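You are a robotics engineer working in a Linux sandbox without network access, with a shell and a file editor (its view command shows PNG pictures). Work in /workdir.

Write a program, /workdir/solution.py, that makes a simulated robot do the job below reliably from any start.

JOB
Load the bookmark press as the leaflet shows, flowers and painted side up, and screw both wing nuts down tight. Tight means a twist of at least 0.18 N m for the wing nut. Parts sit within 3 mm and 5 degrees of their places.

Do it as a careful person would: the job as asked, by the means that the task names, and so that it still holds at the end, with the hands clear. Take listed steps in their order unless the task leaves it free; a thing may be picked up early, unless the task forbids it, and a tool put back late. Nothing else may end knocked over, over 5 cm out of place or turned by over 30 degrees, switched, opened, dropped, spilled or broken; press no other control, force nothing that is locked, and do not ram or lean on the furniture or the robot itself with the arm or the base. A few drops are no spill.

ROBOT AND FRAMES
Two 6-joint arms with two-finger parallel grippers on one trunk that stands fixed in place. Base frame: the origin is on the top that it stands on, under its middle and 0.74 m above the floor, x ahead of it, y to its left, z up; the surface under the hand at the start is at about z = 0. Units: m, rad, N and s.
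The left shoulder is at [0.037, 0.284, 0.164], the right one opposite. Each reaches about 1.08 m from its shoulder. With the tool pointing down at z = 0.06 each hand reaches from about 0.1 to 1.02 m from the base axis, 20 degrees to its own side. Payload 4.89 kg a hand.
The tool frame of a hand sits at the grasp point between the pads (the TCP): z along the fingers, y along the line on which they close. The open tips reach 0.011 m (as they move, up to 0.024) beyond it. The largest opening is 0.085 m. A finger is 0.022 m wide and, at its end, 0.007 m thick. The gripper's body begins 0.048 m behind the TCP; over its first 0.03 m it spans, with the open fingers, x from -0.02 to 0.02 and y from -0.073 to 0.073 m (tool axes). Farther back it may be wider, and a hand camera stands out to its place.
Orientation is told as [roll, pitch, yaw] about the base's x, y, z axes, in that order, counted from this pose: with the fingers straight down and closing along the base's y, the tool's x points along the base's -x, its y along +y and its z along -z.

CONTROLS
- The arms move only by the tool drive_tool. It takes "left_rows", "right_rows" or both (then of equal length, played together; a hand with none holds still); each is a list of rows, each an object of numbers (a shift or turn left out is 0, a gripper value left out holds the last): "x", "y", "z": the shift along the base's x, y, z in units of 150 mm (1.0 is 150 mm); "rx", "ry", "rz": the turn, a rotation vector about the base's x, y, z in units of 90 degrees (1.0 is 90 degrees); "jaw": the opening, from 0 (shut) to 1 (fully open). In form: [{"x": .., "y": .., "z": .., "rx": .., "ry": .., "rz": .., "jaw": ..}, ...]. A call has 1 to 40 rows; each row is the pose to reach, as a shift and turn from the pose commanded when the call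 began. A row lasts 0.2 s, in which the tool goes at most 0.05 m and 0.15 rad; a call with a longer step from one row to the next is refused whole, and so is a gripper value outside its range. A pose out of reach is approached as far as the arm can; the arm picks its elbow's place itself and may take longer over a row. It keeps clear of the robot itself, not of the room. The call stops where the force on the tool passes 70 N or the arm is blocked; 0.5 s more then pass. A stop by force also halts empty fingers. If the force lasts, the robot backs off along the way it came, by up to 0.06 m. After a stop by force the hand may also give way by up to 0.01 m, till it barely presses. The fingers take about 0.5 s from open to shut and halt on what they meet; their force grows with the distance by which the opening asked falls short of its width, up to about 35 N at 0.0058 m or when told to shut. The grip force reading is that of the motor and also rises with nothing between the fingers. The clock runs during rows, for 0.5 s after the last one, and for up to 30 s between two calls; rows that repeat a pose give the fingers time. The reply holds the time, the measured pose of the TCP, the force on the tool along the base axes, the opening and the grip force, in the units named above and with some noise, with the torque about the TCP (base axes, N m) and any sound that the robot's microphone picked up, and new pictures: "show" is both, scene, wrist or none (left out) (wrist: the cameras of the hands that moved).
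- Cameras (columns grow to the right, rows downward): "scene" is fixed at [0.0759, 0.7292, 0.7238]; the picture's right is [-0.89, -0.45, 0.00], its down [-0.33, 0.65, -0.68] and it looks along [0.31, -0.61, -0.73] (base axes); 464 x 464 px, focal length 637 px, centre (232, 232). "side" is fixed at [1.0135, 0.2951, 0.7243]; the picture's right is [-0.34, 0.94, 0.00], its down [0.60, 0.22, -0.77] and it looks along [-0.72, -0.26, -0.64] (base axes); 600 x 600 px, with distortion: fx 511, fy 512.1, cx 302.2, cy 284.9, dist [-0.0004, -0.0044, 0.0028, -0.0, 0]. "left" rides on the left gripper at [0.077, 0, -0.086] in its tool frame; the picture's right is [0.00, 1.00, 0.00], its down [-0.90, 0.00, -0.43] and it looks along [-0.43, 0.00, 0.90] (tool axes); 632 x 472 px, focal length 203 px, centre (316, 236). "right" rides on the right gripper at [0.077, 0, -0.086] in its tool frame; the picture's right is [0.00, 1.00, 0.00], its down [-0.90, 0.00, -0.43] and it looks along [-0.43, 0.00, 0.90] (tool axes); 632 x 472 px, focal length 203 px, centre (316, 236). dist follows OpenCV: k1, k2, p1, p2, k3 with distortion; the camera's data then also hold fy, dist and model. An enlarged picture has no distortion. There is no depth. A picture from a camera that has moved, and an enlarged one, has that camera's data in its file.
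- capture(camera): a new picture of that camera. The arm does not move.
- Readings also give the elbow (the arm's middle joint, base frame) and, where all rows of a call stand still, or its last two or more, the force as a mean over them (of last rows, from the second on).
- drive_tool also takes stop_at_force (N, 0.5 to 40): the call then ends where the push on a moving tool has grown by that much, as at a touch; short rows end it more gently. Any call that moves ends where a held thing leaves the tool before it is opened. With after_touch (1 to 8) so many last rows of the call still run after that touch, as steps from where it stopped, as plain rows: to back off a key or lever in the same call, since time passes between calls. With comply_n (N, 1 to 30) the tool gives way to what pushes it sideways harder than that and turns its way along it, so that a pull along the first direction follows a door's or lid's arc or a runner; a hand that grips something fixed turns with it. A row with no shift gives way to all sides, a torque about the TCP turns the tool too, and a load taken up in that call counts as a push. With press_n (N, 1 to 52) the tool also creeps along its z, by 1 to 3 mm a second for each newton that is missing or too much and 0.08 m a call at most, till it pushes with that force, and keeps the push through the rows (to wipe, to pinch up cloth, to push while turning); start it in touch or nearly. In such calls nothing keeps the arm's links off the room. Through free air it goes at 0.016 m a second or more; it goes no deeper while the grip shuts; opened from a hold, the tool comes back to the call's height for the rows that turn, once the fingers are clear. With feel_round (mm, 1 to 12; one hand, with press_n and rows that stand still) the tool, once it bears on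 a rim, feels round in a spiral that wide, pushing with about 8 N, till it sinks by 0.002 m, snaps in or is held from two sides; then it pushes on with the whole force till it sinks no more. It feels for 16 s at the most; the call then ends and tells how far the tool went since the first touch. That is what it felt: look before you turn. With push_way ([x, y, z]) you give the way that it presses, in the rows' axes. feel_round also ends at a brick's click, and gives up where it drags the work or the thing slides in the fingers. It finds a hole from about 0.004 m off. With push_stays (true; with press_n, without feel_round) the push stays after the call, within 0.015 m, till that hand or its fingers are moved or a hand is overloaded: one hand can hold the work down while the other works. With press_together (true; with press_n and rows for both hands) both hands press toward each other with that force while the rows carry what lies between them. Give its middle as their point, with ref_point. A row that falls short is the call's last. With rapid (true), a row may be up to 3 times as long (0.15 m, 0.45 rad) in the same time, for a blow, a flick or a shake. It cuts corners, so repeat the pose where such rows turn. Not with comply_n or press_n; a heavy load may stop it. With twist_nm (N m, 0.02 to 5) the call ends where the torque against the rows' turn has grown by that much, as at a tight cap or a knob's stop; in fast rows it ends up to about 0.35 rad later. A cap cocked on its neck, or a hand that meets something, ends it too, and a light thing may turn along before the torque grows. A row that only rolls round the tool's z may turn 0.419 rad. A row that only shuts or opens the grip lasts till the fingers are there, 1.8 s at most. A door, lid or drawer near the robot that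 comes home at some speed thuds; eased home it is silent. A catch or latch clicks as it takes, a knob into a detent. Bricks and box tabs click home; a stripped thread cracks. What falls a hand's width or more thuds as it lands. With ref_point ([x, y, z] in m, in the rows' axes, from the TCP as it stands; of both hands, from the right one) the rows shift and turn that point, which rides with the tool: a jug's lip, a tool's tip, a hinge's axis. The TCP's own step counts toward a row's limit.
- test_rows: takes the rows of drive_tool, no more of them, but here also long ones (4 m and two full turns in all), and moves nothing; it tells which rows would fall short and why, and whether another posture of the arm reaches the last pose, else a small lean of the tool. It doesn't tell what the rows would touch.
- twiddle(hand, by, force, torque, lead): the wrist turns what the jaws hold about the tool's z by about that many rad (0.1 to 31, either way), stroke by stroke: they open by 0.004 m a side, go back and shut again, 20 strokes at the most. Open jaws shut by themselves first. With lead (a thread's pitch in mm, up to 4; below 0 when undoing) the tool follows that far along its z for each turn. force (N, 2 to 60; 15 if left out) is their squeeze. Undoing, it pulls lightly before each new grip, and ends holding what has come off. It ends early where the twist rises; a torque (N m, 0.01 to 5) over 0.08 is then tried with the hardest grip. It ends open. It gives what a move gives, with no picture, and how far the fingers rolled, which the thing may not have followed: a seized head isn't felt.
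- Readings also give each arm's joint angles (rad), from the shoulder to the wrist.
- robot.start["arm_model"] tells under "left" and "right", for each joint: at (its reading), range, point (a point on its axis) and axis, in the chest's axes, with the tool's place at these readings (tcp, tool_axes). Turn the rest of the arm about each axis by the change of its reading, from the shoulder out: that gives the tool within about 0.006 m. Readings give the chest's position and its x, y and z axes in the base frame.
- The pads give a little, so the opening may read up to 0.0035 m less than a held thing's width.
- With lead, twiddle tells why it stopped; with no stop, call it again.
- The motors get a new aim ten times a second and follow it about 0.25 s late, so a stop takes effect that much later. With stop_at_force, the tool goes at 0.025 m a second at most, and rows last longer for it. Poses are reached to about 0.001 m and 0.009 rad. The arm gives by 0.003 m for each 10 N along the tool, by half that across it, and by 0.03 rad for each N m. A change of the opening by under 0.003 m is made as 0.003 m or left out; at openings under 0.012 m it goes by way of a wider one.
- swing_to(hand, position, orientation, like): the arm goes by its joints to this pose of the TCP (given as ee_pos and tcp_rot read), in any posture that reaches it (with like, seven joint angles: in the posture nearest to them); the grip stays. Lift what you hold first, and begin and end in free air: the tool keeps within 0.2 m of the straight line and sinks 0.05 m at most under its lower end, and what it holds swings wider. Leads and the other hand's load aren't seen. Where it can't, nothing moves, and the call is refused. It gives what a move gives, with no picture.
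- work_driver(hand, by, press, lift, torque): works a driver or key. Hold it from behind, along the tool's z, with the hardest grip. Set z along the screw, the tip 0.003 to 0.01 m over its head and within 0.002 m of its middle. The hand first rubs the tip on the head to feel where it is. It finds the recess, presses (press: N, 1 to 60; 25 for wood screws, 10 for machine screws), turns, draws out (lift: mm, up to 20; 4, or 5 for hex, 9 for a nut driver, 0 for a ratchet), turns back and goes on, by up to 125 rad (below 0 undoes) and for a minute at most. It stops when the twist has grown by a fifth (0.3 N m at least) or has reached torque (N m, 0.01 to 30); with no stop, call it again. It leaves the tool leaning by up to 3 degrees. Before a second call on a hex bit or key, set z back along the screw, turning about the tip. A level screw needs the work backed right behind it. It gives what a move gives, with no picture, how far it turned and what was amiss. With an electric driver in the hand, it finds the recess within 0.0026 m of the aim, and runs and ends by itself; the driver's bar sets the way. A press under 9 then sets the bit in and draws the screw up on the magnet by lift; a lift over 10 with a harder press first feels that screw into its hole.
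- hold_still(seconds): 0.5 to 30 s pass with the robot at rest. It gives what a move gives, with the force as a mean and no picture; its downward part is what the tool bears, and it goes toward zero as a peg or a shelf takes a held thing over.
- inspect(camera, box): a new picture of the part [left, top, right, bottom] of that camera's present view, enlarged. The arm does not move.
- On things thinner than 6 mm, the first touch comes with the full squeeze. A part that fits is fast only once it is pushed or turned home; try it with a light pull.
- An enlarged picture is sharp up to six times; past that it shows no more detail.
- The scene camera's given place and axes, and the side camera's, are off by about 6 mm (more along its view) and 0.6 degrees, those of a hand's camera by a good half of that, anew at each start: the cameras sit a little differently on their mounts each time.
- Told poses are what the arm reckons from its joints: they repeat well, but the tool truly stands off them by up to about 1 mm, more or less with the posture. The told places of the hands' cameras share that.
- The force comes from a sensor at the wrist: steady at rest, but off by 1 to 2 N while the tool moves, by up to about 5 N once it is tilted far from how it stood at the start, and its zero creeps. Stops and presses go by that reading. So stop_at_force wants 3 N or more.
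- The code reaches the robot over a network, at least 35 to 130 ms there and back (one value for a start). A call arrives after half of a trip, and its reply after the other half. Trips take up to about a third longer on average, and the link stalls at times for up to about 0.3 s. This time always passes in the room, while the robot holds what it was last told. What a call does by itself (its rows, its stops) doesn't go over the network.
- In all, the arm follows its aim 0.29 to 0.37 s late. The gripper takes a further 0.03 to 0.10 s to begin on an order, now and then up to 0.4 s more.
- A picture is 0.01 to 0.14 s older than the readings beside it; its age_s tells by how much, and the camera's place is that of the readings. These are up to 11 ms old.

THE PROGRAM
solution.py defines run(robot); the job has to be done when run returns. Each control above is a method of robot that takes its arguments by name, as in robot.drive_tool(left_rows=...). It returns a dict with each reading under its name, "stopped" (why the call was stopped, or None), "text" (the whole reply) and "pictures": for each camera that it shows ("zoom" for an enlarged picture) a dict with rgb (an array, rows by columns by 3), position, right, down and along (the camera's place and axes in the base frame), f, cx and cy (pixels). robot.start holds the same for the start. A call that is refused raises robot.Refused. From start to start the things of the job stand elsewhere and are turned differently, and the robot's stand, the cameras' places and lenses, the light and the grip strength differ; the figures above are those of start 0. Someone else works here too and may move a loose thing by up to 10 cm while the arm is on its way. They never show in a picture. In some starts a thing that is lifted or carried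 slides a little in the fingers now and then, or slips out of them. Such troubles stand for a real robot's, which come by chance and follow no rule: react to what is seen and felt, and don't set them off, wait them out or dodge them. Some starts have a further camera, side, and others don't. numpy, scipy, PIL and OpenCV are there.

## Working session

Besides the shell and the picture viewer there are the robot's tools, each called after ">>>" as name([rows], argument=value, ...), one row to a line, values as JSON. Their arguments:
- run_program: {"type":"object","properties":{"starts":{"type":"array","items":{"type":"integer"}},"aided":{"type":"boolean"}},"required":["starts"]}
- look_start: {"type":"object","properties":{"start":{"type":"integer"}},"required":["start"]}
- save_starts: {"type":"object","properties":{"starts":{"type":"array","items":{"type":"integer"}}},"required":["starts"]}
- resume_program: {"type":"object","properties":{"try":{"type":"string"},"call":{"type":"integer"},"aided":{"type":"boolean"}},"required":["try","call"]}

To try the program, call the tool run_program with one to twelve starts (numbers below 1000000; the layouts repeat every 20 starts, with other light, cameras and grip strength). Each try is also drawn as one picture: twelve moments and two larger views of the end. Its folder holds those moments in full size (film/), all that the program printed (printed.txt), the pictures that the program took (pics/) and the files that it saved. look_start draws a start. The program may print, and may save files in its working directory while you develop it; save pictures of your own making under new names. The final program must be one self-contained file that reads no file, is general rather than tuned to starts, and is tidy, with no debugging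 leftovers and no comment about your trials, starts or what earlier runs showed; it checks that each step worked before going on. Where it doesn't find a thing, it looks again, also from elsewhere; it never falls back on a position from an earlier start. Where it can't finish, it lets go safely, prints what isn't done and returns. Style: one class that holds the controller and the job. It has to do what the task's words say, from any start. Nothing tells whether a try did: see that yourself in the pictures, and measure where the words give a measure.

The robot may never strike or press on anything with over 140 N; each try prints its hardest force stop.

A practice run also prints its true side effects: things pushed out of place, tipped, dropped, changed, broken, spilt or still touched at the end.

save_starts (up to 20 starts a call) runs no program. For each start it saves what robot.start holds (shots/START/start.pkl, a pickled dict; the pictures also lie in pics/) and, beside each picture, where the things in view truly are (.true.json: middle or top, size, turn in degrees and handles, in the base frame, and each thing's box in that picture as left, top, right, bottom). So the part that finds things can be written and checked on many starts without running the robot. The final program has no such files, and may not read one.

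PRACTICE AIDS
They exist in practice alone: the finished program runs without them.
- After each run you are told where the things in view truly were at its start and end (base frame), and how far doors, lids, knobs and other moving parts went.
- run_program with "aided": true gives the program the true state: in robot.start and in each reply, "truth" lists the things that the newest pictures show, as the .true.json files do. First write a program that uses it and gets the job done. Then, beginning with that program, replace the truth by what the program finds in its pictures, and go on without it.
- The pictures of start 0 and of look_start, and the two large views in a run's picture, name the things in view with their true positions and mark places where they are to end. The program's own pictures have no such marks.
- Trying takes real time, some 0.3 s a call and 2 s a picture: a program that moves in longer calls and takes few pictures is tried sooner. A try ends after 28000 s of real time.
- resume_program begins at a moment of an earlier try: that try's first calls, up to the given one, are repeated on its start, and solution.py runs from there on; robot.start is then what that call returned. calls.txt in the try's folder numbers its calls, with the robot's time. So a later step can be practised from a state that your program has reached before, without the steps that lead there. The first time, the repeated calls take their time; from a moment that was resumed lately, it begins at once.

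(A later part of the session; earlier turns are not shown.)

>>> run_program(starts=[0,1,2,3,4,5,6,7,8,9], aided=true)

```text
start 0: the program ran to its end; ended at 34 s after 16 calls; force stops 0; side effects: none; picture: runs/017_start0/film.png
truly, at the start (base frame, m): bookmark press base middle [0.322, 0.044, 0.031], turned 18.0 degrees; corrugated card middle [0.337, 0.252, 0.021], turned -7.0 degrees; pansy blotter middle [0.345, -0.341, 0.022], turned -2.0 degrees; corrugated card middle [0.349, -0.257, 0.021], turned -2.0 degrees; daisy blotter middle [0.358, 0.419, 0.022], turned -7.0 degrees; corrugated card middle [0.348, 0.335, 0.021], turned -7.0 degrees; painted press board middle [0.352, -0.173, 0.025], turned -2.0 degrees; wing nut middle [0.48, 0.139, 0.007], turned -33.0 degrees; wing nut middle [0.472, -0.039, 0.007], turned -117.0 degrees; bookmark press leaflet middle [0.614, 0.014, 0.133], turned -91.0 degrees; blotter rest board middle [0.316, -0.256, 0.01], turned -92.0 degrees; card rest board middle [0.315, 0.34, 0.01], turned -97.0 degrees; brush washer plug middle [0.824, 0.2, 0.06], turned 90.0 degrees; bud vase middle [0.85, 0.0, 0.067], turned 0.0 degrees; lantern base middle [0.632, -0.36, -0.163], turned -90.0 degrees; paint tube middle [0.94, -0.07, 0.064], turned 80.0 degrees
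truly, at the end (base frame, m): bookmark press base middle [0.322, 0.044, 0.031], turned 18.0 degrees; corrugated card middle [0.337, 0.252, 0.021], turned -7.0 degrees; pansy blotter middle [0.345, -0.341, 0.022], turned -2.0 degrees; corrugated card middle [0.349, -0.257, 0.021], turned -2.0 degrees; daisy blotter middle [0.358, 0.419, 0.022], turned -7.0 degrees; corrugated card middle [0.348, 0.335, 0.021], turned -7.0 degrees; painted press board middle [0.352, -0.173, 0.025], turned -2.0 degrees; wing nut middle [0.48, 0.139, 0.007], turned -33.0 degrees; wing nut middle [0.472, -0.039, 0.007], turned -117.0 degrees; bookmark press leaflet middle [0.614, 0.014, 0.133], turned -91.0 degrees; card rest board middle [0.315, 0.34, 0.01], turned -97.0 degrees; blotter rest board middle [0.316, -0.256, 0.01], turned -92.0 degrees
0.24 0 None ["left joints allow a turn about the tool's z of: [2.967, -2.967]", "right joints allow a turn about the tool's z of: [2.967, -2.967]"] [0.0, 0.0, 0.0] [0.0, 0.0, 0.0]
0.24 110 None ["left joints allow a turn about the tool's z of: [4.887, -1.047]", "right joints allow a turn about the tool's z of: [1.047, -4.887]"] [0.002, 0.0, 1.92] [-0.002, 0.0, -1.922]
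0.24 -110 None ["left joints allow a turn about the tool's z of: [1.047, -4.887]", "right joints allow a turn about the tool's z of: [4.887, -1.047]"] [-0.004, -0.001, -1.918] [0.002, -0.002, 1.921]
0.12 -110 None ["left joints allow a turn about the tool's z of: [1.047, -4.887]", "right joints allow a turn about the tool's z of: [4.887, -1.047]"] [0.002, 0.0, -1.924] [0.0, 0.003, 1.92]
0.12 0 None ["left joints allow a turn about the tool's z of: [2.967, -2.967]", "right joints allow a turn about the tool's z of: [2.967, -2.967]"] [0.002, 0.0, -0.002] [-0.003, 0.0, 0.002]
0.12 110 None ["left joints allow a turn about the tool's z of: [4.887, -1.047]", "right joints allow a turn about the tool's z of: [1.047, -4.887]"] [-0.002, 0.002, 1.927] [0.002, -0.003, -1.92]

start 1: the program ran to its end; ended at 35 s after 16 calls; force stops 0; side effects: none; picture: runs/017_start1/film.png
truly, at the start (base frame, m): bookmark press base middle [0.302, 0.061, 0.031], turned -112.0 degrees; corrugated card middle [0.313, 0.275, 0.021], turned 0.0 degrees; pansy blotter middle [0.334, -0.338, 0.022], turned 4.0 degrees; corrugated card middle [0.329, -0.254, 0.021], turned 4.0 degrees; daisy blotter middle [0.314, 0.443, 0.022], turned 0.0 degrees; corrugated card middle [0.314, 0.359, 0.021], turned 0.0 degrees; painted press board middle [0.324, -0.17, 0.025], turned 4.0 degrees; wing nut middle [0.102, 0.225, 0.007], turned -131.0 degrees; wing nut middle [0.37, -0.081, 0.007], turned 98.0 degrees; bookmark press leaflet middle [0.563, 0.036, 0.133], turned -88.0 degrees; pencil sharpener crank middle [0.887, -0.21, 0.119], turned to -0.0 degrees (shut 0.0, open 360.0); brush washer plug middle [0.774, 0.2, 0.06], turned 90.0 degrees; card rest board middle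 [0.281, 0.359, 0.01], turned -90.0 degrees; paint tube middle [0.89, -0.07, 0.064], turned 80.0 degrees; brush washer cord middle [0.813, 0.195, 0.009]; bud vase middle [0.8, 0.0, 0.067], turned 0.0 degrees
truly, at the end (base frame, m): bookmark press base middle [0.302, 0.061, 0.031], turned -112.0 degrees; corrugated card middle [0.313, 0.275, 0.021], turned 0.0 degrees; pansy blotter middle [0.334, -0.338, 0.022], turned 4.0 degrees; corrugated card middle [0.329, -0.254, 0.021], turned 4.0 degrees; daisy blotter middle [0.314, 0.443, 0.022], turned 0.0 degrees; corrugated card middle [0.314, 0.359, 0.021], turned 0.0 degrees; painted press board middle [0.324, -0.17, 0.025], turned 4.0 degrees; wing nut middle [0.102, 0.225, 0.007], turned -131.0 degrees; wing nut middle [0.37, -0.081, 0.007], turned 98.0 degrees; bookmark press leaflet middle [0.563, 0.036, 0.133], turned -88.0 degrees; card rest board middle [0.281, 0.359, 0.01], turned -90.0 degrees; blotter rest board middle [0.296, -0.256, 0.01], turned -86.0 degrees
truly, parts that move: pencil sharpener crank turns from 0 (shut) to 360 (open) degrees: -0 at the start, -0 to -0 on the way, -0 at the end
0.24 0 None ["left joints allow a turn about the tool's z of: [2.967, -2.967]", "right joints allow a turn about the tool's z of: [2.967, -2.967]"] [0.0, 0.0, 0.0] [0.0, 0.0, 0.002]
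0.24 110 None ["left joints allow a turn about the tool's z of: [4.887, -1.047]", "right joints allow a turn about the tool's z of: [1.047, -4.887]"] [0.003, 0.0, 1.918] [-0.004, 0.0, -1.918]
0.24 -110 None ["left joints allow a turn about the tool's z of: [1.047, -4.887]", "right joints allow a turn about the tool's z of: [4.887, -1.047]"] [-0.007, 0.0, -1.918] [0.009, 0.002, 1.917]
0.12 -110 None ["left joints allow a turn about the tool's z of: [1.047, -4.887]", "right joints allow a turn about the tool's z of: [4.887, -1.047]"] [0.005, 0.0, -1.918] [-0.004, -0.002, 1.915]
0.12 0 None ["left joints allow a turn about the tool's z of: [2.967, -2.967]", "right joints allow a turn about the tool's z of: [2.967, -2.967]"] [0.003, -0.002, -0.002] [0.0, -0.002, 0.002]
0.12 110 None ["left joints allow a turn about the tool's z of: [4.887, -1.047]", "right joints allow a turn about the tool's z of: [1.047, -4.887]"] [-0.005, 0.002, 1.922] [-0.002, 0.004, -1.922]

start 2: the program ran to its end; ended at 36 s after 17 calls; force stops 0; side effects: none; picture: runs/017_start2/film.png
truly, at the start (base frame, m): bookmark press base middle [0.371, 0.034, 0.031], turned 104.0 degrees; corrugated card middle [0.349, 0.265, 0.021], turned -1.0 degrees; pansy blotter middle [0.388, -0.319, 0.022], turned 0.0 degrees; corrugated card middle [0.388, -0.235, 0.021], turned 0.0 degrees; daisy blotter middle [0.353, 0.433, 0.022], turned -1.0 degrees; corrugated card middle [0.351, 0.349, 0.021], turned -1.0 degrees; painted press board middle [0.388, -0.151, 0.025], turned 0.0 degrees; wing nut middle [0.396, 0.192, 0.007], turned -10.0 degrees; wing nut middle [0.193, -0.153, 0.007], turned -105.0 degrees; bookmark press leaflet middle [0.608, 0.044, 0.133], turned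 -90.0 degrees; blotter rest board middle [0.355, -0.235, 0.01], turned -90.0 degrees; brush washer plug middle [0.824, 0.2, 0.06], turned 90.0 degrees; pencil sharpener shavings tray middle [0.876, -0.21, 0.021], slid to 0.0 (shut 0.0, open 0.055); brush washer bowl middle [0.96, 0.202, 0.083], turned 90.0 degrees; bud vase middle [0.85, 0.0, 0.067], turned 0.0 degrees; pencil sharpener crank middle [0.937, -0.21, 0.119], turned to -0.0 degrees (shut 0.0, open 360.0)
truly, at the end (base frame, m): bookmark press base middle [0.371, 0.034, 0.031], turned 104.0 degrees; corrugated card middle [0.349, 0.265, 0.021], turned -1.0 degrees; pansy blotter middle [0.388, -0.319, 0.022], turned 0.0 degrees; corrugated card middle [0.388, -0.235, 0.021], turned 0.0 degrees; daisy blotter middle [0.353, 0.433, 0.022], turned -1.0 degrees; corrugated card middle [0.351, 0.349, 0.021], turned -1.0 degrees; painted press board middle [0.388, -0.151, 0.025], turned 0.0 degrees; wing nut middle [0.396, 0.192, 0.007], turned -10.0 degrees; wing nut middle [0.193, -0.153, 0.007], turned -105.0 degrees; bookmark press leaflet middle [0.608, 0.044, 0.133], turned -90.0 degrees; blotter rest board middle [0.355, -0.235, 0.01], turned -90.0 degrees; card rest board middle [0.318, 0.35, 0.01], turned -91.0 degrees; lid rest board middle [0.555, 0.15, -0.164], turned -90.0 degrees
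truly, parts that move: pencil sharpener shavings tray slides from 0 (shut) to 55 (open) mm: 0 at the start, 0 to 0 on the way, 0 at the end; pencil sharpener crank turns from 0 (shut) to 360 (open) degrees: -0 at the start, -0 to -0 on the way, -0 at the end
0.24 0 None ["left joints allow a turn about the tool's z of: [2.967, -2.967]", "right joints allow a turn about the tool's z of: [2.967, -2.967]"] [0.0, 0.0, -0.001] [0.0, 0.0, 0.0]
0.24 110 None ["left joints allow a turn about the tool's z of: [4.887, -1.047]", "right joints allow a turn about the tool's z of: [1.047, -4.887]"] [0.002, 0.0, 1.918] [-0.002, 0.0, -1.92]
0.24 -110 None ["left joints allow a turn about the tool's z of: [1.047, -4.887]", "right joints allow a turn about the tool's z of: [4.887, -1.047]"] [-0.003, -0.002, -1.913] [0.001, -0.001, 1.921]
0.12 -110 None ["left joints allow a turn about the tool's z of: [1.047, -4.887]", "right joints allow a turn about the tool's z of: [4.887, -1.047]"] [0.002, 0.001, -1.92] [0.001, -0.001, 1.92]
0.12 0 None ["left joints allow a turn about the tool's z of: [2.967, -2.967]", "right joints allow a turn about the tool's z of: [2.967, -2.967]"] [0.0, 0.0, -0.003] [0.002, -0.002, -0.004]
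0.12 110 None ["left joints allow a turn about the tool's z of: [4.887, -1.047]", "right joints allow a turn about the tool's z of: [1.047, -4.887]"] [0.001, 0.0, 1.922] [0.0, 0.004, -1.918]

start 3: the program ran to its end; ended at 34 s after 17 calls; force stops 0; side effects: none; picture: runs/017_start3/film.png
truly, at the start (base frame, m): bookmark press base middle [0.352, 0.046, 0.031], turned 134.0 degrees; corrugated card middle [0.337, 0.251, 0.021], turned 0.0 degrees; pansy blotter middle [0.379, -0.305, 0.022], turned 15.0 degrees; corrugated card middle [0.357, -0.224, 0.021], turned 15.0 degrees; daisy blotter middle [0.336, 0.419, 0.022], turned 0.0 degrees; corrugated card middle [0.336, 0.335, 0.021], turned 0.0 degrees; painted press board middle [0.335, -0.143, 0.025], turned 15.0 degrees; wing nut middle [0.171, 0.272, 0.016], turned -18.0 degrees; wing nut middle [0.162, -0.167, 0.016], turned -58.0 degrees; bookmark press leaflet middle [0.61, 0.073, 0.133], turned -89.0 degrees; blotter rest board middle [0.325, -0.233, 0.01], turned -75.0 degrees; brush washer plug middle [0.824, 0.2, 0.06], turned 90.0 degrees; card rest board middle [0.303, 0.335, 0.01], turned -90.0 degrees
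truly, at the end (base frame, m): bookmark press base middle [0.352, 0.046, 0.031], turned 134.0 degrees; corrugated card middle [0.337, 0.251, 0.021], turned 0.0 degrees; pansy blotter middle [0.379, -0.305, 0.022], turned 15.0 degrees; corrugated card middle [0.357, -0.224, 0.021], turned 15.0 degrees; daisy blotter middle [0.336, 0.419, 0.022], turned 0.0 degrees; corrugated card middle [0.336, 0.335, 0.021], turned 0.0 degrees; painted press board middle [0.335, -0.143, 0.025], turned 15.0 degrees; wing nut middle [0.171, 0.272, 0.016], turned -18.0 degrees; wing nut middle [0.162, -0.167, 0.016], turned -58.0 degrees; bookmark press leaflet middle [0.61, 0.073, 0.133], turned -89.0 degrees; blotter rest board middle [0.325, -0.233, 0.01], turned -75.0 degrees; card rest board middle [0.303, 0.335, 0.01], turned -90.0 degrees
0.24 0 None ["left joints allow a turn about the tool's z of: [2.967, -2.967]", "right joints allow a turn about the tool's z of: [2.967, -2.967]"] [0.0, 0.0, 0.0] [0.002, -0.002, 0.0]
0.24 110 None ["left joints allow a turn about the tool's z of: [4.887, -1.047]", "right joints allow a turn about the tool's z of: [1.047, -4.887]"] [0.004, 0.0, 1.92] [-0.002, -0.002, -1.922]
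0.24 -110 None ["left joints allow a turn about the tool's z of: [1.047, -4.887]", "right joints allow a turn about the tool's z of: [4.887, -1.047]"] [-0.007, 0.004, -1.922] [0.002, 0.005, 1.923]
0.12 -110 None ["left joints allow a turn about the tool's z of: [1.047, -4.887]", "right joints allow a turn about the tool's z of: [4.887, -1.047]"] [0.0, -0.003, -1.92] [-0.002, 0.001, 1.923]
0.12 0 None ["left joints allow a turn about the tool's z of: [2.967, -2.967]", "right joints allow a turn about the tool's z of: [2.967, -2.967]"] [0.002, -0.002, 0.002] [-0.003, -0.004, -0.002]
0.12 110 None ["left joints allow a turn about the tool's z of: [4.887, -1.047]", "right joints allow a turn about the tool's z of: [1.047, -4.887]"] [0.0, 0.0, 1.921] [-0.002, 0.0, -1.92]

start 4: the program ran to its end; ended at 35 s after 17 calls; force stops 0; side effects: none; picture: runs/017_start4/film.png
truly, at the start (base frame, m): bookmark press base middle [0.368, 0.092, 0.031], turned -54.0 degrees; corrugated card middle [0.388, 0.251, 0.021], turned 0.0 degrees; pansy blotter middle [0.373, -0.318, 0.022], turned -3.0 degrees; corrugated card middle [0.378, -0.234, 0.021], turned -3.0 degrees; daisy blotter middle [0.388, 0.419, 0.022], turned 0.0 degrees; corrugated card middle [0.388, 0.335, 0.021], turned 0.0 degrees; painted press board middle [0.384, -0.15, 0.025], turned -3.0 degrees; wing nut middle [0.171, 0.224, 0.007], turned 10.0 degrees; wing nut middle [0.163, -0.176, 0.007], turned -170.0 degrees; bookmark press leaflet middle [0.607, 0.05, 0.133], turned -90.0 degrees; pencil sharpener crank middle [0.937, -0.21, 0.119], turned to -0.0 degrees (shut 0.0, open 360.0); brush washer plug middle [0.824, 0.2, 0.06], turned 90.0 degrees; card rest board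 middle [0.355, 0.335, 0.01], turned -90.0 degrees; blotter rest board middle [0.346, -0.232, 0.01], turned -93.0 degrees
truly, at the end (base frame, m): bookmark press base middle [0.368, 0.092, 0.031], turned -54.0 degrees; corrugated card middle [0.388, 0.251, 0.021], turned 0.0 degrees; pansy blotter middle [0.373, -0.318, 0.022], turned -3.0 degrees; corrugated card middle [0.378, -0.234, 0.021], turned -3.0 degrees; daisy blotter middle [0.388, 0.419, 0.022], turned 0.0 degrees; corrugated card middle [0.388, 0.335, 0.021], turned 0.0 degrees; painted press board middle [0.384, -0.15, 0.025], turned -3.0 degrees; wing nut middle [0.171, 0.224, 0.007], turned 10.0 degrees; wing nut middle [0.163, -0.176, 0.007], turned -170.0 degrees; bookmark press leaflet middle [0.607, 0.05, 0.133], turned -90.0 degrees; card rest board middle [0.355, 0.335, 0.01], turned -90.0 degrees; blotter rest board middle [0.346, -0.232, 0.01], turned -93.0 degrees
truly, parts that move: pencil sharpener crank turns from 0 (shut) to 360 (open) degrees: -0 at the start, -0 to -0 on the way, -0 at the end
0.24 0 None ["left joints allow a turn about the tool's z of: [2.967, -2.967]", "right joints allow a turn about the tool's z of: [2.967, -2.967]"] [0.0, 0.0, 0.0] [-0.003, -0.002, 0.0]
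0.24 110 None ["left joints allow a turn about the tool's z of: [4.887, -1.047]", "right joints allow a turn about the tool's z of: [1.047, -4.887]"] [0.002, 0.0, 1.922] [0.002, 0.002, -1.922]
0.24 -110 None ["left joints allow a turn about the tool's z of: [1.047, -4.887]", "right joints allow a turn about the tool's z of: [4.887, -1.047]"] [-0.004, -0.002, -1.925] [0.0, 0.0, 1.925]
0.12 -110 None ["left joints allow a turn about the tool's z of: [1.047, -4.887]", "right joints allow a turn about the tool's z of: [4.887, -1.047]"] [0.0, 0.0, -1.915] [0.002, -0.002, 1.915]
0.12 0 None ["left joints allow a turn about the tool's z of: [2.967, -2.967]", "right joints allow a turn about the tool's z of: [2.967, -2.967]"] [0.002, 0.002, 0.0] [0.0, 0.002, 0.002]
0.12 110 None ["left joints allow a turn about the tool's z of: [4.887, -1.047]", "right joints allow a turn about the tool's z of: [1.047, -4.887]"] [0.004, 0.002, 1.916] [-0.002, 0.004, -1.921]

start 5: the program ran to its end; ended at 34 s after 17 calls; force stops 0; side effects: none; picture: runs/017_start5/film.png
truly, at the start (base frame, m): bookmark press base middle [0.29, 0.061, 0.031], turned 159.0 degrees; corrugated card middle [0.371, 0.235, 0.021], turned 9.0 degrees; pansy blotter middle [0.375, -0.327, 0.022], turned 4.0 degrees; corrugated card middle [0.369, -0.243, 0.021], turned 4.0 degrees; daisy blotter middle [0.344, 0.401, 0.022], turned 9.0 degrees; corrugated card middle [0.358, 0.318, 0.021], turned 9.0 degrees; painted press board middle [0.362, -0.159, 0.025], turned 4.0 degrees; wing nut middle [0.384, 0.487, 0.007], turned 83.0 degrees; wing nut middle [0.219, -0.128, 0.011], turned 8.0 degrees; bookmark press leaflet middle [0.616, 0.008, 0.133], turned -91.0 degrees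; blotter rest board middle [0.336, -0.246, 0.01], turned -86.0 degrees; card rest board middle [0.325, 0.313, 0.01], turned -81.0 degrees; bud vase middle [0.85, 0.0, 0.067], turned 0.0 degrees
truly, at the end (base frame, m): bookmark press base middle [0.29, 0.061, 0.031], turned 159.0 degrees; corrugated card middle [0.371, 0.235, 0.021], turned 9.0 degrees; pansy blotter middle [0.375, -0.327, 0.022], turned 4.0 degrees; corrugated card middle [0.369, -0.243, 0.021], turned 4.0 degrees; daisy blotter middle [0.344, 0.401, 0.022], turned 9.0 degrees; corrugated card middle [0.358, 0.318, 0.021], turned 9.0 degrees; painted press board middle [0.362, -0.159, 0.025], turned 4.0 degrees; wing nut middle [0.384, 0.487, 0.007], turned 83.0 degrees; wing nut middle [0.219, -0.128, 0.011], turned 8.0 degrees; card rest board middle [0.325, 0.313, 0.01], turned -81.0 degrees; bookmark press leaflet middle [0.616, 0.008, 0.133], turned -91.0 degrees; blotter rest board middle [0.336, -0.246, 0.01], turned -86.0 degrees; lid rest board middle [0.555, 0.15, -0.164], turned -90.0 degrees
0.24 0 None ["left joints allow a turn about the tool's z of: [2.967, -2.967]", "right joints allow a turn about the tool's z of: [2.967, -2.967]"] [0.0, 0.0, 0.0] [0.002, 0.0, 0.0]
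0.24 110 None ["left joints allow a turn about the tool's z of: [4.887, -1.047]", "right joints allow a turn about the tool's z of: [1.047, -4.887]"] [0.002, 0.0, 1.92] [-0.002, -0.002, -1.922]
0.24 -110 None ["left joints allow a turn about the tool's z of: [1.047, -4.887]", "right joints allow a turn about the tool's z of: [4.887, -1.047]"] [-0.004, -0.002, -1.919] [-0.002, 0.002, 1.921]
0.12 -110 None ["left joints allow a turn about the tool's z of: [1.047, -4.887]", "right joints allow a turn about the tool's z of: [4.887, -1.047]"] [0.0, 0.002, -1.916] [0.0, 0.002, 1.92]
0.12 0 None ["left joints allow a turn about the tool's z of: [2.967, -2.967]", "right joints allow a turn about the tool's z of: [2.967, -2.967]"] [0.003, 0.002, -0.005] [0.002, -0.001, 0.0]
0.12 110 None ["left joints allow a turn about the tool's z of: [4.887, -1.047]", "right joints allow a turn about the tool's z of: [1.047, -4.887]"] [0.002, -0.003, 1.916] [0.0, -0.002, -1.922]

start 6: the program ran to its end; ended at 35 s after 16 calls; force stops 0; side effects: none; picture: runs/017_start6/film.png
truly, at the start (base frame, m): bookmark press base middle [0.324, -0.051, 0.031], turned 126.0 degrees; corrugated card middle [0.313, 0.173, 0.021], turned 1.0 degrees; pansy blotter middle [0.338, -0.419, 0.022], turned 0.0 degrees; corrugated card middle [0.338, -0.335, 0.021], turned 0.0 degrees; daisy blotter middle [0.311, 0.341, 0.022], turned 1.0 degrees; corrugated card middle [0.312, 0.257, 0.021], turned 1.0 degrees; painted press board middle [0.338, -0.251, 0.025], turned 0.0 degrees; wing nut middle [0.182, 0.004, 0.007], turned -53.0 degrees; wing nut middle [0.142, -0.227, 0.007], turned -46.0 degrees; bookmark press leaflet middle [0.569, -0.049, 0.133], turned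 -91.0 degrees; bud vase middle [0.8, -0.1, 0.067], turned 0.0 degrees; blotter rest board middle [0.305, -0.335, 0.01], turned -90.0 degrees; brush washer bowl middle [0.91, 0.102, 0.083], turned 90.0 degrees; brush washer scrub mat middle [0.91, 0.1, 0.057], turned to -0.0 degrees (shut 0.0, open 360.0); paint tube middle [0.89, -0.11, 0.064], turned 90.0 degrees
truly, at the end (base frame, m): bookmark press base middle [0.324, -0.051, 0.031], turned 126.0 degrees; corrugated card middle [0.313, 0.173, 0.021], turned 1.0 degrees; pansy blotter middle [0.338, -0.419, 0.022], turned 0.0 degrees; corrugated card middle [0.338, -0.335, 0.021], turned 0.0 degrees; daisy blotter middle [0.311, 0.341, 0.022], turned 1.0 degrees; corrugated card middle [0.312, 0.257, 0.021], turned 1.0 degrees; painted press board middle [0.338, -0.251, 0.025], turned 0.0 degrees; wing nut middle [0.182, 0.004, 0.007], turned -53.0 degrees; wing nut middle [0.142, -0.227, 0.007], turned -46.0 degrees; bookmark press leaflet middle [0.569, -0.049, 0.133], turned -91.0 degrees; blotter rest board middle [0.305, -0.335, 0.01], turned -90.0 degrees; card rest board middle [0.279, 0.257, 0.01], turned -89.0 degrees
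truly, parts that move: brush washer scrub mat turns from 0 (shut) to 360 (open) degrees: -0 at the start, -0 to -0 on the way, -0 at the end
0.24 0 None ["left joints allow a turn about the tool's z of: [2.967, -2.967]", "right joints allow a turn about the tool's z of: [2.967, -2.967]"] [0.0, 0.0, 0.0] [0.0, -0.002, 0.002]
0.24 110 None ["left joints allow a turn about the tool's z of: [4.887, -1.047]", "right joints allow a turn about the tool's z of: [1.047, -4.887]"] [0.002, 0.0, 1.918] [-0.002, 0.0, -1.925]
0.24 -110 None ["left joints allow a turn about the tool's z of: [1.047, -4.887]", "right joints allow a turn about the tool's z of: [4.887, -1.047]"] [-0.003, -0.002, -1.92] [0.002, 0.0, 1.918]
0.12 -110 None ["left joints allow a turn about the tool's z of: [1.047, -4.887]", "right joints allow a turn about the tool's z of: [4.887, -1.047]"] [0.002, 0.002, -1.918] [0.003, 0.0, 1.927]
0.12 0 None ["left joints allow a turn about the tool's z of: [2.967, -2.967]", "right joints allow a turn about the tool's z of: [2.967, -2.967]"] [0.0, 0.0, 0.0] [0.0, 0.004, -0.004]
0.12 110 None ["left joints allow a turn about the tool's z of: [4.887, -1.047]", "right joints allow a turn about the tool's z of: [1.047, -4.887]"] [0.002, 0.0, 1.92] [-0.002, -0.003, -1.92]

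start 7: the program ran to its end; ended at 35 s after 17 calls; force stops 0; side effects: none; picture: runs/017_start7/film.png
truly, at the start (base frame, m): bookmark press base middle [0.32, -0.042, 0.031], turned 108.0 degrees; corrugated card middle [0.375, 0.163, 0.021], turned -2.0 degrees; pansy blotter middle [0.366, -0.421, 0.022], turned -1.0 degrees; corrugated card middle [0.367, -0.337, 0.021], turned -1.0 degrees; daisy blotter middle [0.381, 0.331, 0.022], turned -2.0 degrees; corrugated card middle [0.378, 0.247, 0.021], turned -2.0 degrees; painted press board middle [0.369, -0.253, 0.025], turned -1.0 degrees; wing nut middle [0.24, 0.141, 0.015], turned 166.0 degrees; wing nut middle [0.315, -0.179, 0.007], turned -7.0 degrees; bookmark press leaflet middle [0.607, -0.07, 0.133], turned -89.0 degrees; brush washer plug middle [0.824, 0.1, 0.06], turned 90.0 degrees; brush washer cord middle [0.863, 0.095, 0.009]; bud vase middle [0.85, -0.1, 0.067], turned 0.0 degrees; brush washer bowl middle [0.96, 0.102, 0.083], turned 90.0 degrees; brush washer scrub mat middle [0.96, 0.1, 0.057], turned to -0.0 degrees (shut 0.0, open 360.0); brush washer middle [0.979, 0.1, 0.026], turned 90.0 degrees
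truly, at the end (base frame, m): bookmark press base middle [0.32, -0.042, 0.031], turned 108.0 degrees; corrugated card middle [0.375, 0.163, 0.021], turned -2.0 degrees; pansy blotter middle [0.366, -0.421, 0.022], turned -1.0 degrees; corrugated card middle [0.367, -0.337, 0.021], turned -1.0 degrees; daisy blotter middle [0.381, 0.331, 0.022], turned -2.0 degrees; corrugated card middle [0.378, 0.247, 0.021], turned -2.0 degrees; painted press board middle [0.369, -0.253, 0.025], turned -1.0 degrees; wing nut middle [0.24, 0.141, 0.015], turned 166.0 degrees; wing nut middle [0.315, -0.179, 0.007], turned -7.0 degrees; bookmark press leaflet middle [0.607, -0.07, 0.133], turned -89.0 degrees; card rest board middle [0.345, 0.248, 0.01], turned -92.0 degrees; blotter rest board middle [0.334, -0.336, 0.01], turned -91.0 degrees
truly, parts that move: brush washer scrub mat turns from 0 (shut) to 360 (open) degrees: -0 at the start, -0 to -0 on the way, -0 at the end; mailer right inner wall turns from 90 (shut) to 0 (open) degrees: 0 at the start, 0 to 0 on the way, 0 at the end
0.24 0 None ["left joints allow a turn about the tool's z of: [2.967, -2.967]", "right joints allow a turn about the tool's z of: [2.967, -2.967]"] [0.0, 0.0, 0.0] [0.0, 0.0, 0.0]
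0.24 110 None ["left joints allow a turn about the tool's z of: [4.887, -1.047]", "right joints allow a turn about the tool's z of: [1.047, -4.887]"] [0.002, 0.0, 1.92] [-0.002, -0.002, -1.918]
0.24 -110 None ["left joints allow a turn about the tool's z of: [1.047, -4.887]", "right joints allow a turn about the tool's z of: [4.887, -1.047]"] [-0.004, -0.002, -1.922] [0.004, -0.002, 1.922]
0.12 -110 None ["left joints allow a turn about the tool's z of: [1.047, -4.887]", "right joints allow a turn about the tool's z of: [4.887, -1.047]"] [0.0, 0.003, -1.92] [-0.002, 0.003, 1.92]
0.12 0 None ["left joints allow a turn about the tool's z of: [2.967, -2.967]", "right joints allow a turn about the tool's z of: [2.967, -2.967]"] [0.005, 0.0, 0.003] [-0.002, 0.0, 0.0]
0.12 110 None ["left joints allow a turn about the tool's z of: [4.887, -1.047]", "right joints allow a turn about the tool's z of: [1.047, -4.887]"] [-0.005, -0.005, 1.916] [0.0, 0.0, -1.927]

start 8: the program ran to its end; ended at 36 s after 16 calls; force stops 0; side effects: none; picture: runs/017_start8/film.png
truly, at the start (base frame, m): bookmark press base middle [0.261, -0.128, 0.031], turned -155.0 degrees; corrugated card middle [0.332, 0.104, 0.021], turned 6.0 degrees; pansy blotter middle [0.317, -0.481, 0.022], turned -6.0 degrees; corrugated card middle [0.325, -0.397, 0.021], turned -6.0 degrees; daisy blotter middle [0.316, 0.271, 0.022], turned 6.0 degrees; corrugated card middle [0.324, 0.187, 0.021], turned 6.0 degrees; painted press board middle [0.333, -0.313, 0.025], turned -6.0 degrees; wing nut middle [0.361, 0.004, 0.007], turned -10.0 degrees; wing nut middle [0.196, -0.42, 0.016], turned -82.0 degrees; bookmark press leaflet middle [0.568, -0.1, 0.133], turned -91.0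 degrees; brush washer plug middle [0.774, 0.05, 0.06], turned 90.0 degrees; card rest board middle [0.291, 0.184, 0.01], turned -84.0 degrees; bud vase middle [0.8, -0.15, 0.067], turned 0.0 degrees; brush washer cord middle [0.813, 0.045, 0.009]; lid rest board middle [0.505, 0.0, -0.164], turned -90.0 degrees
truly, at the end (base frame, m): bookmark press base middle [0.261, -0.128, 0.031], turned -155.0 degrees; corrugated card middle [0.332, 0.104, 0.021], turned 6.0 degrees; pansy blotter middle [0.317, -0.481, 0.022], turned -6.0 degrees; corrugated card middle [0.325, -0.397, 0.021], turned -6.0 degrees; daisy blotter middle [0.316, 0.271, 0.022], turned 6.0 degrees; corrugated card middle [0.324, 0.187, 0.021], turned 6.0 degrees; painted press board middle [0.333, -0.313, 0.025], turned -6.0 degrees; wing nut middle [0.361, 0.004, 0.007], turned -10.0 degrees; wing nut middle [0.196, -0.42, 0.016], turned -82.0 degrees; blotter rest board middle [0.292, -0.394, 0.01], turned -96.0 degrees; bookmark press leaflet middle [0.568, -0.1, 0.133], turned -91.0 degrees; card rest board middle [0.291, 0.184, 0.01], turned -84.0 degrees; lid rest board middle [0.505, 0.0, -0.164], turned -90.0 degrees
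0.24 0 None ["left joints allow a turn about the tool's z of: [2.967, -2.967]", "right joints allow a turn about the tool's z of: [2.967, -2.967]"] [0.0, 0.0, 0.0] [0.0, 0.0, 0.0]
0.24 110 None ["left joints allow a turn about the tool's z of: [4.887, -1.047]", "right joints allow a turn about the tool's z of: [1.047, -4.887]"] [0.002, 0.0, 1.918] [-0.003, 0.0, -1.922]
0.24 -110 None ["left joints allow a turn about the tool's z of: [1.047, -4.887]", "right joints allow a turn about the tool's z of: [4.887, -1.047]"] [-0.003, -0.002, -1.916] [0.005, -0.004, 1.92]
0.12 -110 None ["left joints allow a turn about the tool's z of: [1.047, -4.887]", "right joints allow a turn about the tool's z of: [4.887, -1.047]"] [0.002, 0.002, -1.923] [0.002, 0.005, 1.92]
0.12 0 None ["left joints allow a turn about the tool's z of: [2.967, -2.967]", "right joints allow a turn about the tool's z of: [2.967, -2.967]"] [-0.002, -0.001, 0.002] [-0.007, -0.002, 0.004]
0.12 110 None ["left joints allow a turn about the tool's z of: [4.887, -1.047]", "right joints allow a turn about the tool's z of: [1.047, -4.887]"] [0.0, -0.002, 1.92] [0.009, -0.001, -1.92]

start 9: the program ran to its end; ended at 34 s after 16 calls; force stops 0; side effects: none; picture: runs/017_start9/film.png
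truly, at the start (base frame, m): bookmark press base middle [0.27, -0.071, 0.031], turned -2.0 degrees; corrugated card middle [0.33, 0.154, 0.021], turned 2.0 degrees; pansy blotter middle [0.338, -0.419, 0.022], turned 0.0 degrees; corrugated card middle [0.338, -0.335, 0.021], turned 0.0 degrees; daisy blotter middle [0.325, 0.322, 0.022], turned 2.0 degrees; corrugated card middle [0.327, 0.238, 0.021], turned 2.0 degrees; painted press board middle [0.338, -0.251, 0.025], turned 0.0 degrees; wing nut middle [0.115, 0.159, 0.007], turned 87.0 degrees; wing nut middle [0.386, -0.481, 0.007], turned -144.0 degrees; bookmark press leaflet middle [0.557, -0.05, 0.133], turned -90.0 degrees; blotter rest board middle [0.305, -0.335, 0.01], turned -90.0 degrees
truly, at the end (base frame, m): bookmark press base middle [0.27, -0.071, 0.031], turned -2.0 degrees; corrugated card middle [0.33, 0.154, 0.021], turned 2.0 degrees; pansy blotter middle [0.338, -0.419, 0.022], turned 0.0 degrees; corrugated card middle [0.338, -0.335, 0.021], turned 0.0 degrees; daisy blotter middle [0.325, 0.322, 0.022], turned 2.0 degrees; corrugated card middle [0.327, 0.238, 0.021], turned 2.0 degrees; painted press board middle [0.338, -0.251, 0.025], turned 0.0 degrees; wing nut middle [0.115, 0.159, 0.007], turned 87.0 degrees; wing nut middle [0.386, -0.481, 0.007], turned -144.0 degrees; bookmark press leaflet middle [0.557, -0.05, 0.133], turned -90.0 degrees; blotter rest board middle [0.305, -0.335, 0.01], turned -90.0 degrees; card rest board middle [0.294, 0.237, 0.01], turned -88.0 degrees
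0.24 0 None ["left joints allow a turn about the tool's z of: [2.967, -2.967]", "right joints allow a turn about the tool's z of: [2.967, -2.967]"] [0.0, 0.0, 0.0] [0.0, 0.002, 0.0]
0.24 110 None ["left joints allow a turn about the tool's z of: [4.887, -1.047]", "right joints allow a turn about the tool's z of: [1.047, -4.887]"] [0.002, -0.002, 1.918] [0.0, -0.005, -1.922]
0.24 -110 None ["left joints allow a turn about the tool's z of: [1.047, -4.887]", "right joints allow a turn about the tool's z of: [4.887, -1.047]"] [-0.005, -0.002, -1.916] [0.005, 0.0, 1.918]
0.12 -110 None ["left joints allow a turn about the tool's z of: [1.047, -4.887]", "right joints allow a turn about the tool's z of: [4.887, -1.047]"] [-0.002, 0.005, -1.924] [-0.005, 0.004, 1.925]
0.12 0 None ["left joints allow a turn about the tool's z of: [2.967, -2.967]", "right joints allow a turn about the tool's z of: [2.967, -2.967]"] [0.007, 0.0, 0.003] [-0.002, -0.004, 0.0]
0.12 110 None ["left joints allow a turn about the tool's z of: [4.887, -1.047]", "right joints allow a turn about the tool's z of: [1.047, -4.887]"] [0.0, -0.002, 1.92] [0.002, 0.0, -1.92]
```

```bash
cd /workdir; ls runs | tail -12; ls runs/017*; cat runs/017*/printed.txt
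```

```text
015_start0
016_start0
017_start0
017_start1
017_start2
017_start3
017_start4
017_start5
017_start6
017_start7
017_start8
017_start9
runs/017_start0:
calls.txt
film
film.png
pics
printed.txt
solution.py
survey.pkl

runs/017_start1:
calls.txt
film
film.png
pics
printed.txt
solution.py
survey.pkl

runs/017_start2:
calls.txt
film
film.png
pics
printed.txt
solution.py
survey.pkl

runs/017_start3:
calls.txt
film
film.png
pics
printed.txt
solution.py
survey.pkl

runs/017_start4:
calls.txt
film
film.png
pics
printed.txt
solution.py
survey.pkl

runs/017_start5:
calls.txt
film
film.png
pics
printed.txt
solution.py
survey.pkl

runs/017_start6:
calls.txt
film
film.png
pics
printed.txt
solution.py
survey.pkl

runs/017_start7:
calls.txt
film
film.png
pics
printed.txt
solution.py
survey.pkl

runs/017_start8:
calls.txt
film
film.png
pics
printed.txt
solution.py
survey.pkl

runs/017_start9:
calls.txt
film
film.png
pics
printed.txt
solution.py
survey.pkl
0.24 0 None ["left joints allow a turn about the tool's z of: [2.967, -2.967]", "right joints allow a turn about the tool's z of: [2.967, -2.967]"] [0.0, 0.0, 0.0] [0.0, 0.0, 0.0]
0.24 110 None ["left joints allow a turn about the tool's z of: [4.887, -1.047]", "right joints allow a turn about the tool's z of: [1.047, -4.887]"] [0.002, 0.0, 1.92] [-0.002, 0.0, -1.922]
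0.24 -110 None ["left joints allow a turn about the tool's z of: [1.047, -4.887]", "right joints allow a turn about the tool's z of: [4.887, -1.047]"] [-0.004, -0.001, -1.918] [0.002, -0.002, 1.921]
0.12 -110 None ["left joints allow a turn about the tool's z of: [1.047, -4.887]", "right joints allow a turn about the tool's z of: [4.887, -1.047]"] [0.002, 0.0, -1.924] [0.0, 0.003, 1.92]
0.12 0 None ["left joints allow a turn about the tool's z of: [2.967, -2.967]", "right joints allow a turn about the tool's z of: [2.967, -2.967]"] [0.002, 0.0, -0.002] [-0.003, 0.0, 0.002]
0.12 110 None ["left joints allow a turn about the tool's z of: [4.887, -1.047]", "right joints allow a turn about the tool's z of: [1.047, -4.887]"] [-0.002, 0.002, 1.927] [0.002, -0.003, -1.92]
0.24 0 None ["left joints allow a turn about the tool's z of: [2.967, -2.967]", "right joints allow a turn about the tool's z of: [2.967, -2.967]"] [0.0, 0.0, 0.0] [0.0, 0.0, 0.002]
0.24 110 None ["left joints allow a turn about the tool's z of: [4.887, -1.047]", "right joints allow a turn about the tool's z of: [1.047, -4.887]"] [0.003, 0.0, 1.918] [-0.004, 0.0, -1.918]
0.24 -110 None ["left joints allow a turn about the tool's z of: [1.047, -4.887]", "right joints allow a turn about the tool's z of: [4.887, -1.047]"] [-0.007, 0.0, -1.918] [0.009, 0.002, 1.917]
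0.12 -110 None ["left joints allow a turn about the tool's z of: [1.047, -4.887]", "right joints allow a turn about the tool's z of: [4.887, -1.047]"] [0.005, 0.0, -1.918] [-0.004, -0.002, 1.915]
0.12 0 None ["left joints allow a turn about the tool's z of: [2.967, -2.967]", "right joints allow a turn about the tool's z of: [2.967, -2.967]"] [0.003, -0.002, -0.002] [0.0, -0.002, 0.002]
0.12 110 None ["left joints allow a turn about the tool's z of: [4.887, -1.047]", "right joints allow a turn about the tool's z of: [1.047, -4.887]"] [-0.005, 0.002, 1.922] [-0.002, 0.004, -1.922]
0.24 0 None ["left joints allow a turn about the tool's z of: [2.967, -2.967]", "right joints allow a turn about the tool's z of: [2.967, -2.967]"] [0.0, 0.0, -0.001] [0.0, 0.0, 0.0]
0.24 110 None ["left joints allow a turn about the tool's z of: [4.887, -1.047]", "right joints allow a turn about the tool's z of: [1.047, -4.887]"] [0.002, 0.0, 1.918] [-0.002, 0.0, -1.92]
0.24 -110 None ["left joints allow a turn about the tool's z of: [1.047, -4.887]", "right joints allow a turn about the tool's z of: [4.887, -1.047]"] [-0.003, -0.002, -1.913] [0.001, -0.001, 1.921]
0.12 -110 None ["left joints allow a turn about the tool's z of: [1.047, -4.887]", "right joints allow a turn about the tool's z of: [4.887, -1.047]"] [0.002, 0.001, -1.92] [0.001, -0.001, 1.92]
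0.12 0 None ["left joints allow a turn about the tool's z of: [2.967, -2.967]", "right joints allow a turn about the tool's z of: [2.967, -2.967]"] [0.0, 0.0, -0.003] [0.002, -0.002, -0.004]
0.12 110 None ["left joints allow a turn about the tool's z of: [4.887, -1.047]", "right joints allow a turn about the tool's z of: [1.047, -4.887]"] [0.001, 0.0, 1.922] [0.0, 0.004, -1.918]
0.24 0 None ["left joints allow a turn about the tool's z of: [2.967, -2.967]", "right joints allow a turn about the tool's z of: [2.967, -2.967]"] [0.0, 0.0, 0.0] [0.002, -0.002, 0.0]
0.24 110 None ["left joints allow a turn about the tool's z of: [4.887, -1.047]", "right joints allow a turn about the tool's z of: [1.047, -4.887]"] [0.004, 0.0, 1.92] [-0.002, -0.002, -1.922]
0.24 -110 None ["left joints allow a turn about the tool's z of: [1.047, -4.887]", "right joints allow a turn about the tool's z of: [4.887, -1.047]"] [-0.007, 0.004, -1.922] [0.002, 0.005, 1.923]
0.12 -110 None ["left joints allow a turn about the tool's z of: [1.047, -4.887]", "right joints allow a turn about the tool's z of: [4.887, -1.047]"] [0.0, -0.003, -1.92] [-0.002, 0.001, 1.923]
0.12 0 None ["left joints allow a turn about the tool's z of: [2.967, -2.967]", "right joints allow a turn about the tool's z of: [2.967, -2.967]"] [0.002, -0.002, 0.002] [-0.003, -0.004, -0.002]
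0.12 110 None ["left joints allow a turn about the tool's z of: [4.887, -1.047]", "right joints allow a turn about the tool's z of: [1.047, -4.887]"] [0.0, 0.0, 1.921] [-0.002, 0.0, -1.92]
0.24 0 None ["left joints allow a turn about the tool's z of: [2.967, -2.967]", "right joints allow a turn about the tool's z of: [2.967, -2.967]"] [0.0, 0.0, 0.0] [-0.003, -0.002, 0.0]
0.24 110 None ["left joints allow a turn about the tool's z of: [4.887, -1.047]", "right joints allow a turn about the tool's z of: [1.047, -4.887]"] [0.002, 0.0, 1.922] [0.002, 0.002, -1.922]
0.24 -110 None ["left joints allow a turn about the tool's z of: [1.047, -4.887]", "right joints allow a turn about the tool's z of: [4.887, -1.047]"] [-0.004, -0.002, -1.925] [0.0, 0.0, 1.925]
0.12 -110 None ["left joints allow a turn about the tool's z of: [1.047, -4.887]", "right joints allow a turn about the tool's z of: [4.887, -1.047]"] [0.0, 0.0, -1.915] [0.002, -0.002, 1.915]
0.12 0 None ["left joints allow a turn about the tool's z of: [2.967, -2.967]", "right joints allow a turn about the tool's z of: [2.967, -2.967]"] [0.002, 0.002, 0.0] [0.0, 0.002, 0.002]
0.12 110 None ["left joints allow a turn about the tool's z of: [4.887, -1.047]", "right joints allow a turn about the tool's z of: [1.047, -4.887]"] [0.004, 0.002, 1.916] [-0.002, 0.004, -1.921]
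0.24 0 None ["left joints allow a turn about the tool's z of: [2.967, -2.967]", "right joints allow a turn about the tool's z of: [2.967, -2.967]"] [0.0, 0.0, 0.0] [0.002, 0.0, 0.0]
0.24 110 None ["left joints allow a turn about the tool's z of: [4.887, -1.047]", "right joints allow a turn about the tool's z of: [1.047, -4.887]"] [0.002, 0.0, 1.92] [-0.002, -0.002, -1.922]
0.24 -110 None ["left joints allow a turn about the tool's z of: [1.047, -4.887]", "right joints allow a turn about the tool's z of: [4.887, -1.047]"] [-0.004, -0.002, -1.919] [-0.002, 0.002, 1.921]
0.12 -110 None ["left joints allow a turn about the tool's z of: [1.047, -4.887]", "right joints allow a turn about the tool's z of: [4.887, -1.047]"] [0.0, 0.002, -1.916] [0.0, 0.002, 1.92]
0.12 0 None ["left joints allow a turn about the tool's z of: [2.967, -2.967]", "right joints allow a turn about the tool's z of: [2.967, -2.967]"] [0.003, 0.002, -0.005] [0.002, -0.001, 0.0]
0.12 110 None ["left joints allow a turn about the tool's z of: [4.887, -1.047]", "right joints allow a turn about the tool's z of: [1.047, -4.887]"] [0.002, -0.003, 1.916] [0.0, -0.002, -1.922]
0.24 0 None ["left joints allow a turn about the tool's z of: [2.967, -2.967]", "right joints allow a turn about the tool's z of: [2.967, -2.967]"] [0.0, 0.0, 0.0] [0.0, -0.002, 0.002]
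0.24 110 None ["left joints allow a turn about the tool's z of: [4.887, -1.047]", "right joints allow a turn about the tool's z of: [1.047, -4.887]"] [0.002, 0.0, 1.918] [-0.002, 0.0, -1.925]
0.24 -110 None ["left joints allow a turn about the tool's z of: [1.047, -4.887]", "right joints allow a turn about the tool's z of: [4.887, -1.047]"] [-0.003, -0.002, -1.92] [0.002, 0.0, 1.918]
0.12 -110 None ["left joints allow a turn about the tool's z of: [1.047, -4.887]", "right joints allow a turn about the tool's z of: [4.887, -1.047]"] [0.002, 0.002, -1.918] [0.003, 0.0, 1.927]
0.12 0 None ["left joints allow a turn about the tool's z of: [2.967, -2.967]", "right joints allow a turn about the tool's z of: [2.967, -2.967]"] [0.0, 0.0, 0.0] [0.0, 0.004, -0.004]
0.12 110 None ["left joints allow a turn about the tool's z of: [4.887, -1.047]", "right joints allow a turn about the tool's z of: [1.047, -4.887]"] [0.002, 0.0, 1.92] [-0.002, -0.003, -1.92]
0.24 0 None ["left joints allow a turn about the tool's z of: [2.967, -2.967]", "right joints allow a turn about the tool's z of: [2.967, -2.967]"] [0.0, 0.0, 0.0] [0.0, 0.0, 0.0]
0.24 110 None ["left joints allow a turn about the tool's z of: [4.887, -1.047]", "right joints allow a turn about the tool's z of: [1.047, -4.887]"] [0.002, 0.0, 1.92] [-0.002, -0.002, -1.918]
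0.24 -110 None ["left joints allow a turn about the tool's z of: [1.047, -4.887]", "right joints allow a turn about the tool's z of: [4.887, -1.047]"] [-0.004, -0.002, -1.922] [0.004, -0.002, 1.922]
0.12 -110 None ["left joints allow a turn about the tool's z of: [1.047, -4.887]", "right joints allow a turn about the tool's z of: [4.887, -1.047]"] [0.0, 0.003, -1.92] [-0.002, 0.003, 1.92]
0.12 0 None ["left joints allow a turn about the tool's z of: [2.967, -2.967]", "right joints allow a turn about the tool's z of: [2.967, -2.967]"] [0.005, 0.0, 0.003] [-0.002, 0.0, 0.0]
0.12 110 None ["left joints allow a turn about the tool's z of: [4.887, -1.047]", "right joints allow a turn about the tool's z of: [1.047, -4.887]"] [-0.005, -0.005, 1.916] [0.0, 0.0, -1.927]
0.24 0 None ["left joints allow a turn about the tool's z of: [2.967, -2.967]", "right joints allow a turn about the tool's z of: [2.967, -2.967]"] [0.0, 0.0, 0.0] [0.0, 0.0, 0.0]
0.24 110 None ["left joints allow a turn about the tool's z of: [4.887, -1.047]", "right joints allow a turn about the tool's z of: [1.047, -4.887]"] [0.002, 0.0, 1.918] [-0.003, 0.0, -1.922]
0.24 -110 None ["left joints allow a turn about the tool's z of: [1.047, -4.887]", "right joints allow a turn about the tool's z of: [4.887, -1.047]"] [-0.003, -0.002, -1.916] [0.005, -0.004, 1.92]
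0.12 -110 None ["left joints allow a turn about the tool's z of: [1.047, -4.887]", "right joints allow a turn about the tool's z of: [4.887, -1.047]"] [0.002, 0.002, -1.923] [0.002, 0.005, 1.92]
0.12 0 None ["left joints allow a turn about the tool's z of: [2.967, -2.967]", "right joints allow a turn about the tool's z of: [2.967, -2.967]"] [-0.002, -0.001, 0.002] [-0.007, -0.002, 0.004]
0.12 110 None ["left joints allow a turn about the tool's z of: [4.887, -1.047]", "right joints allow a turn about the tool's z of: [1.047, -4.887]"] [0.0, -0.002, 1.92] [0.009, -0.001, -1.92]
0.24 0 None ["left joints allow a turn about the tool's z of: [2.967, -2.967]", "right joints allow a turn about the tool's z of: [2.967, -2.967]"] [0.0, 0.0, 0.0] [0.0, 0.002, 0.0]
0.24 110 None ["left joints allow a turn about the tool's z of: [4.887, -1.047]", "right joints allow a turn about the tool's z of: [1.047, -4.887]"] [0.002, -0.002, 1.918] [0.0, -0.005, -1.922]
0.24 -110 None ["left joints allow a turn about the tool's z of: [1.047, -4.887]", "right joints allow a turn about the tool's z of: [4.887, -1.047]"] [-0.005, -0.002, -1.916] [0.005, 0.0, 1.918]
0.12 -110 None ["left joints allow a turn about the tool's z of: [1.047, -4.887]", "right joints allow a turn about the tool's z of: [4.887, -1.047]"] [-0.002, 0.005, -1.924] [-0.005, 0.004, 1.925]
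0.12 0 None ["left joints allow a turn about the tool's z of: [2.967, -2.967]", "right joints allow a turn about the tool's z of: [2.967, -2.967]"] [0.007, 0.0, 0.003] [-0.002, -0.004, 0.0]
0.12 110 None ["left joints allow a turn about the tool's z of: [4.887, -1.047]", "right joints allow a turn about the tool's z of: [1.047, -4.887]"] [0.0, -0.002, 1.92] [0.002, 0.0, -1.92]
```

```bash
cd /workdir; sed -i 's/r=both(G); print(.*$/r=both(G)/' solution.py; grep -n "both(G)" solution.py
```

```text
113:        r=both(G)
```

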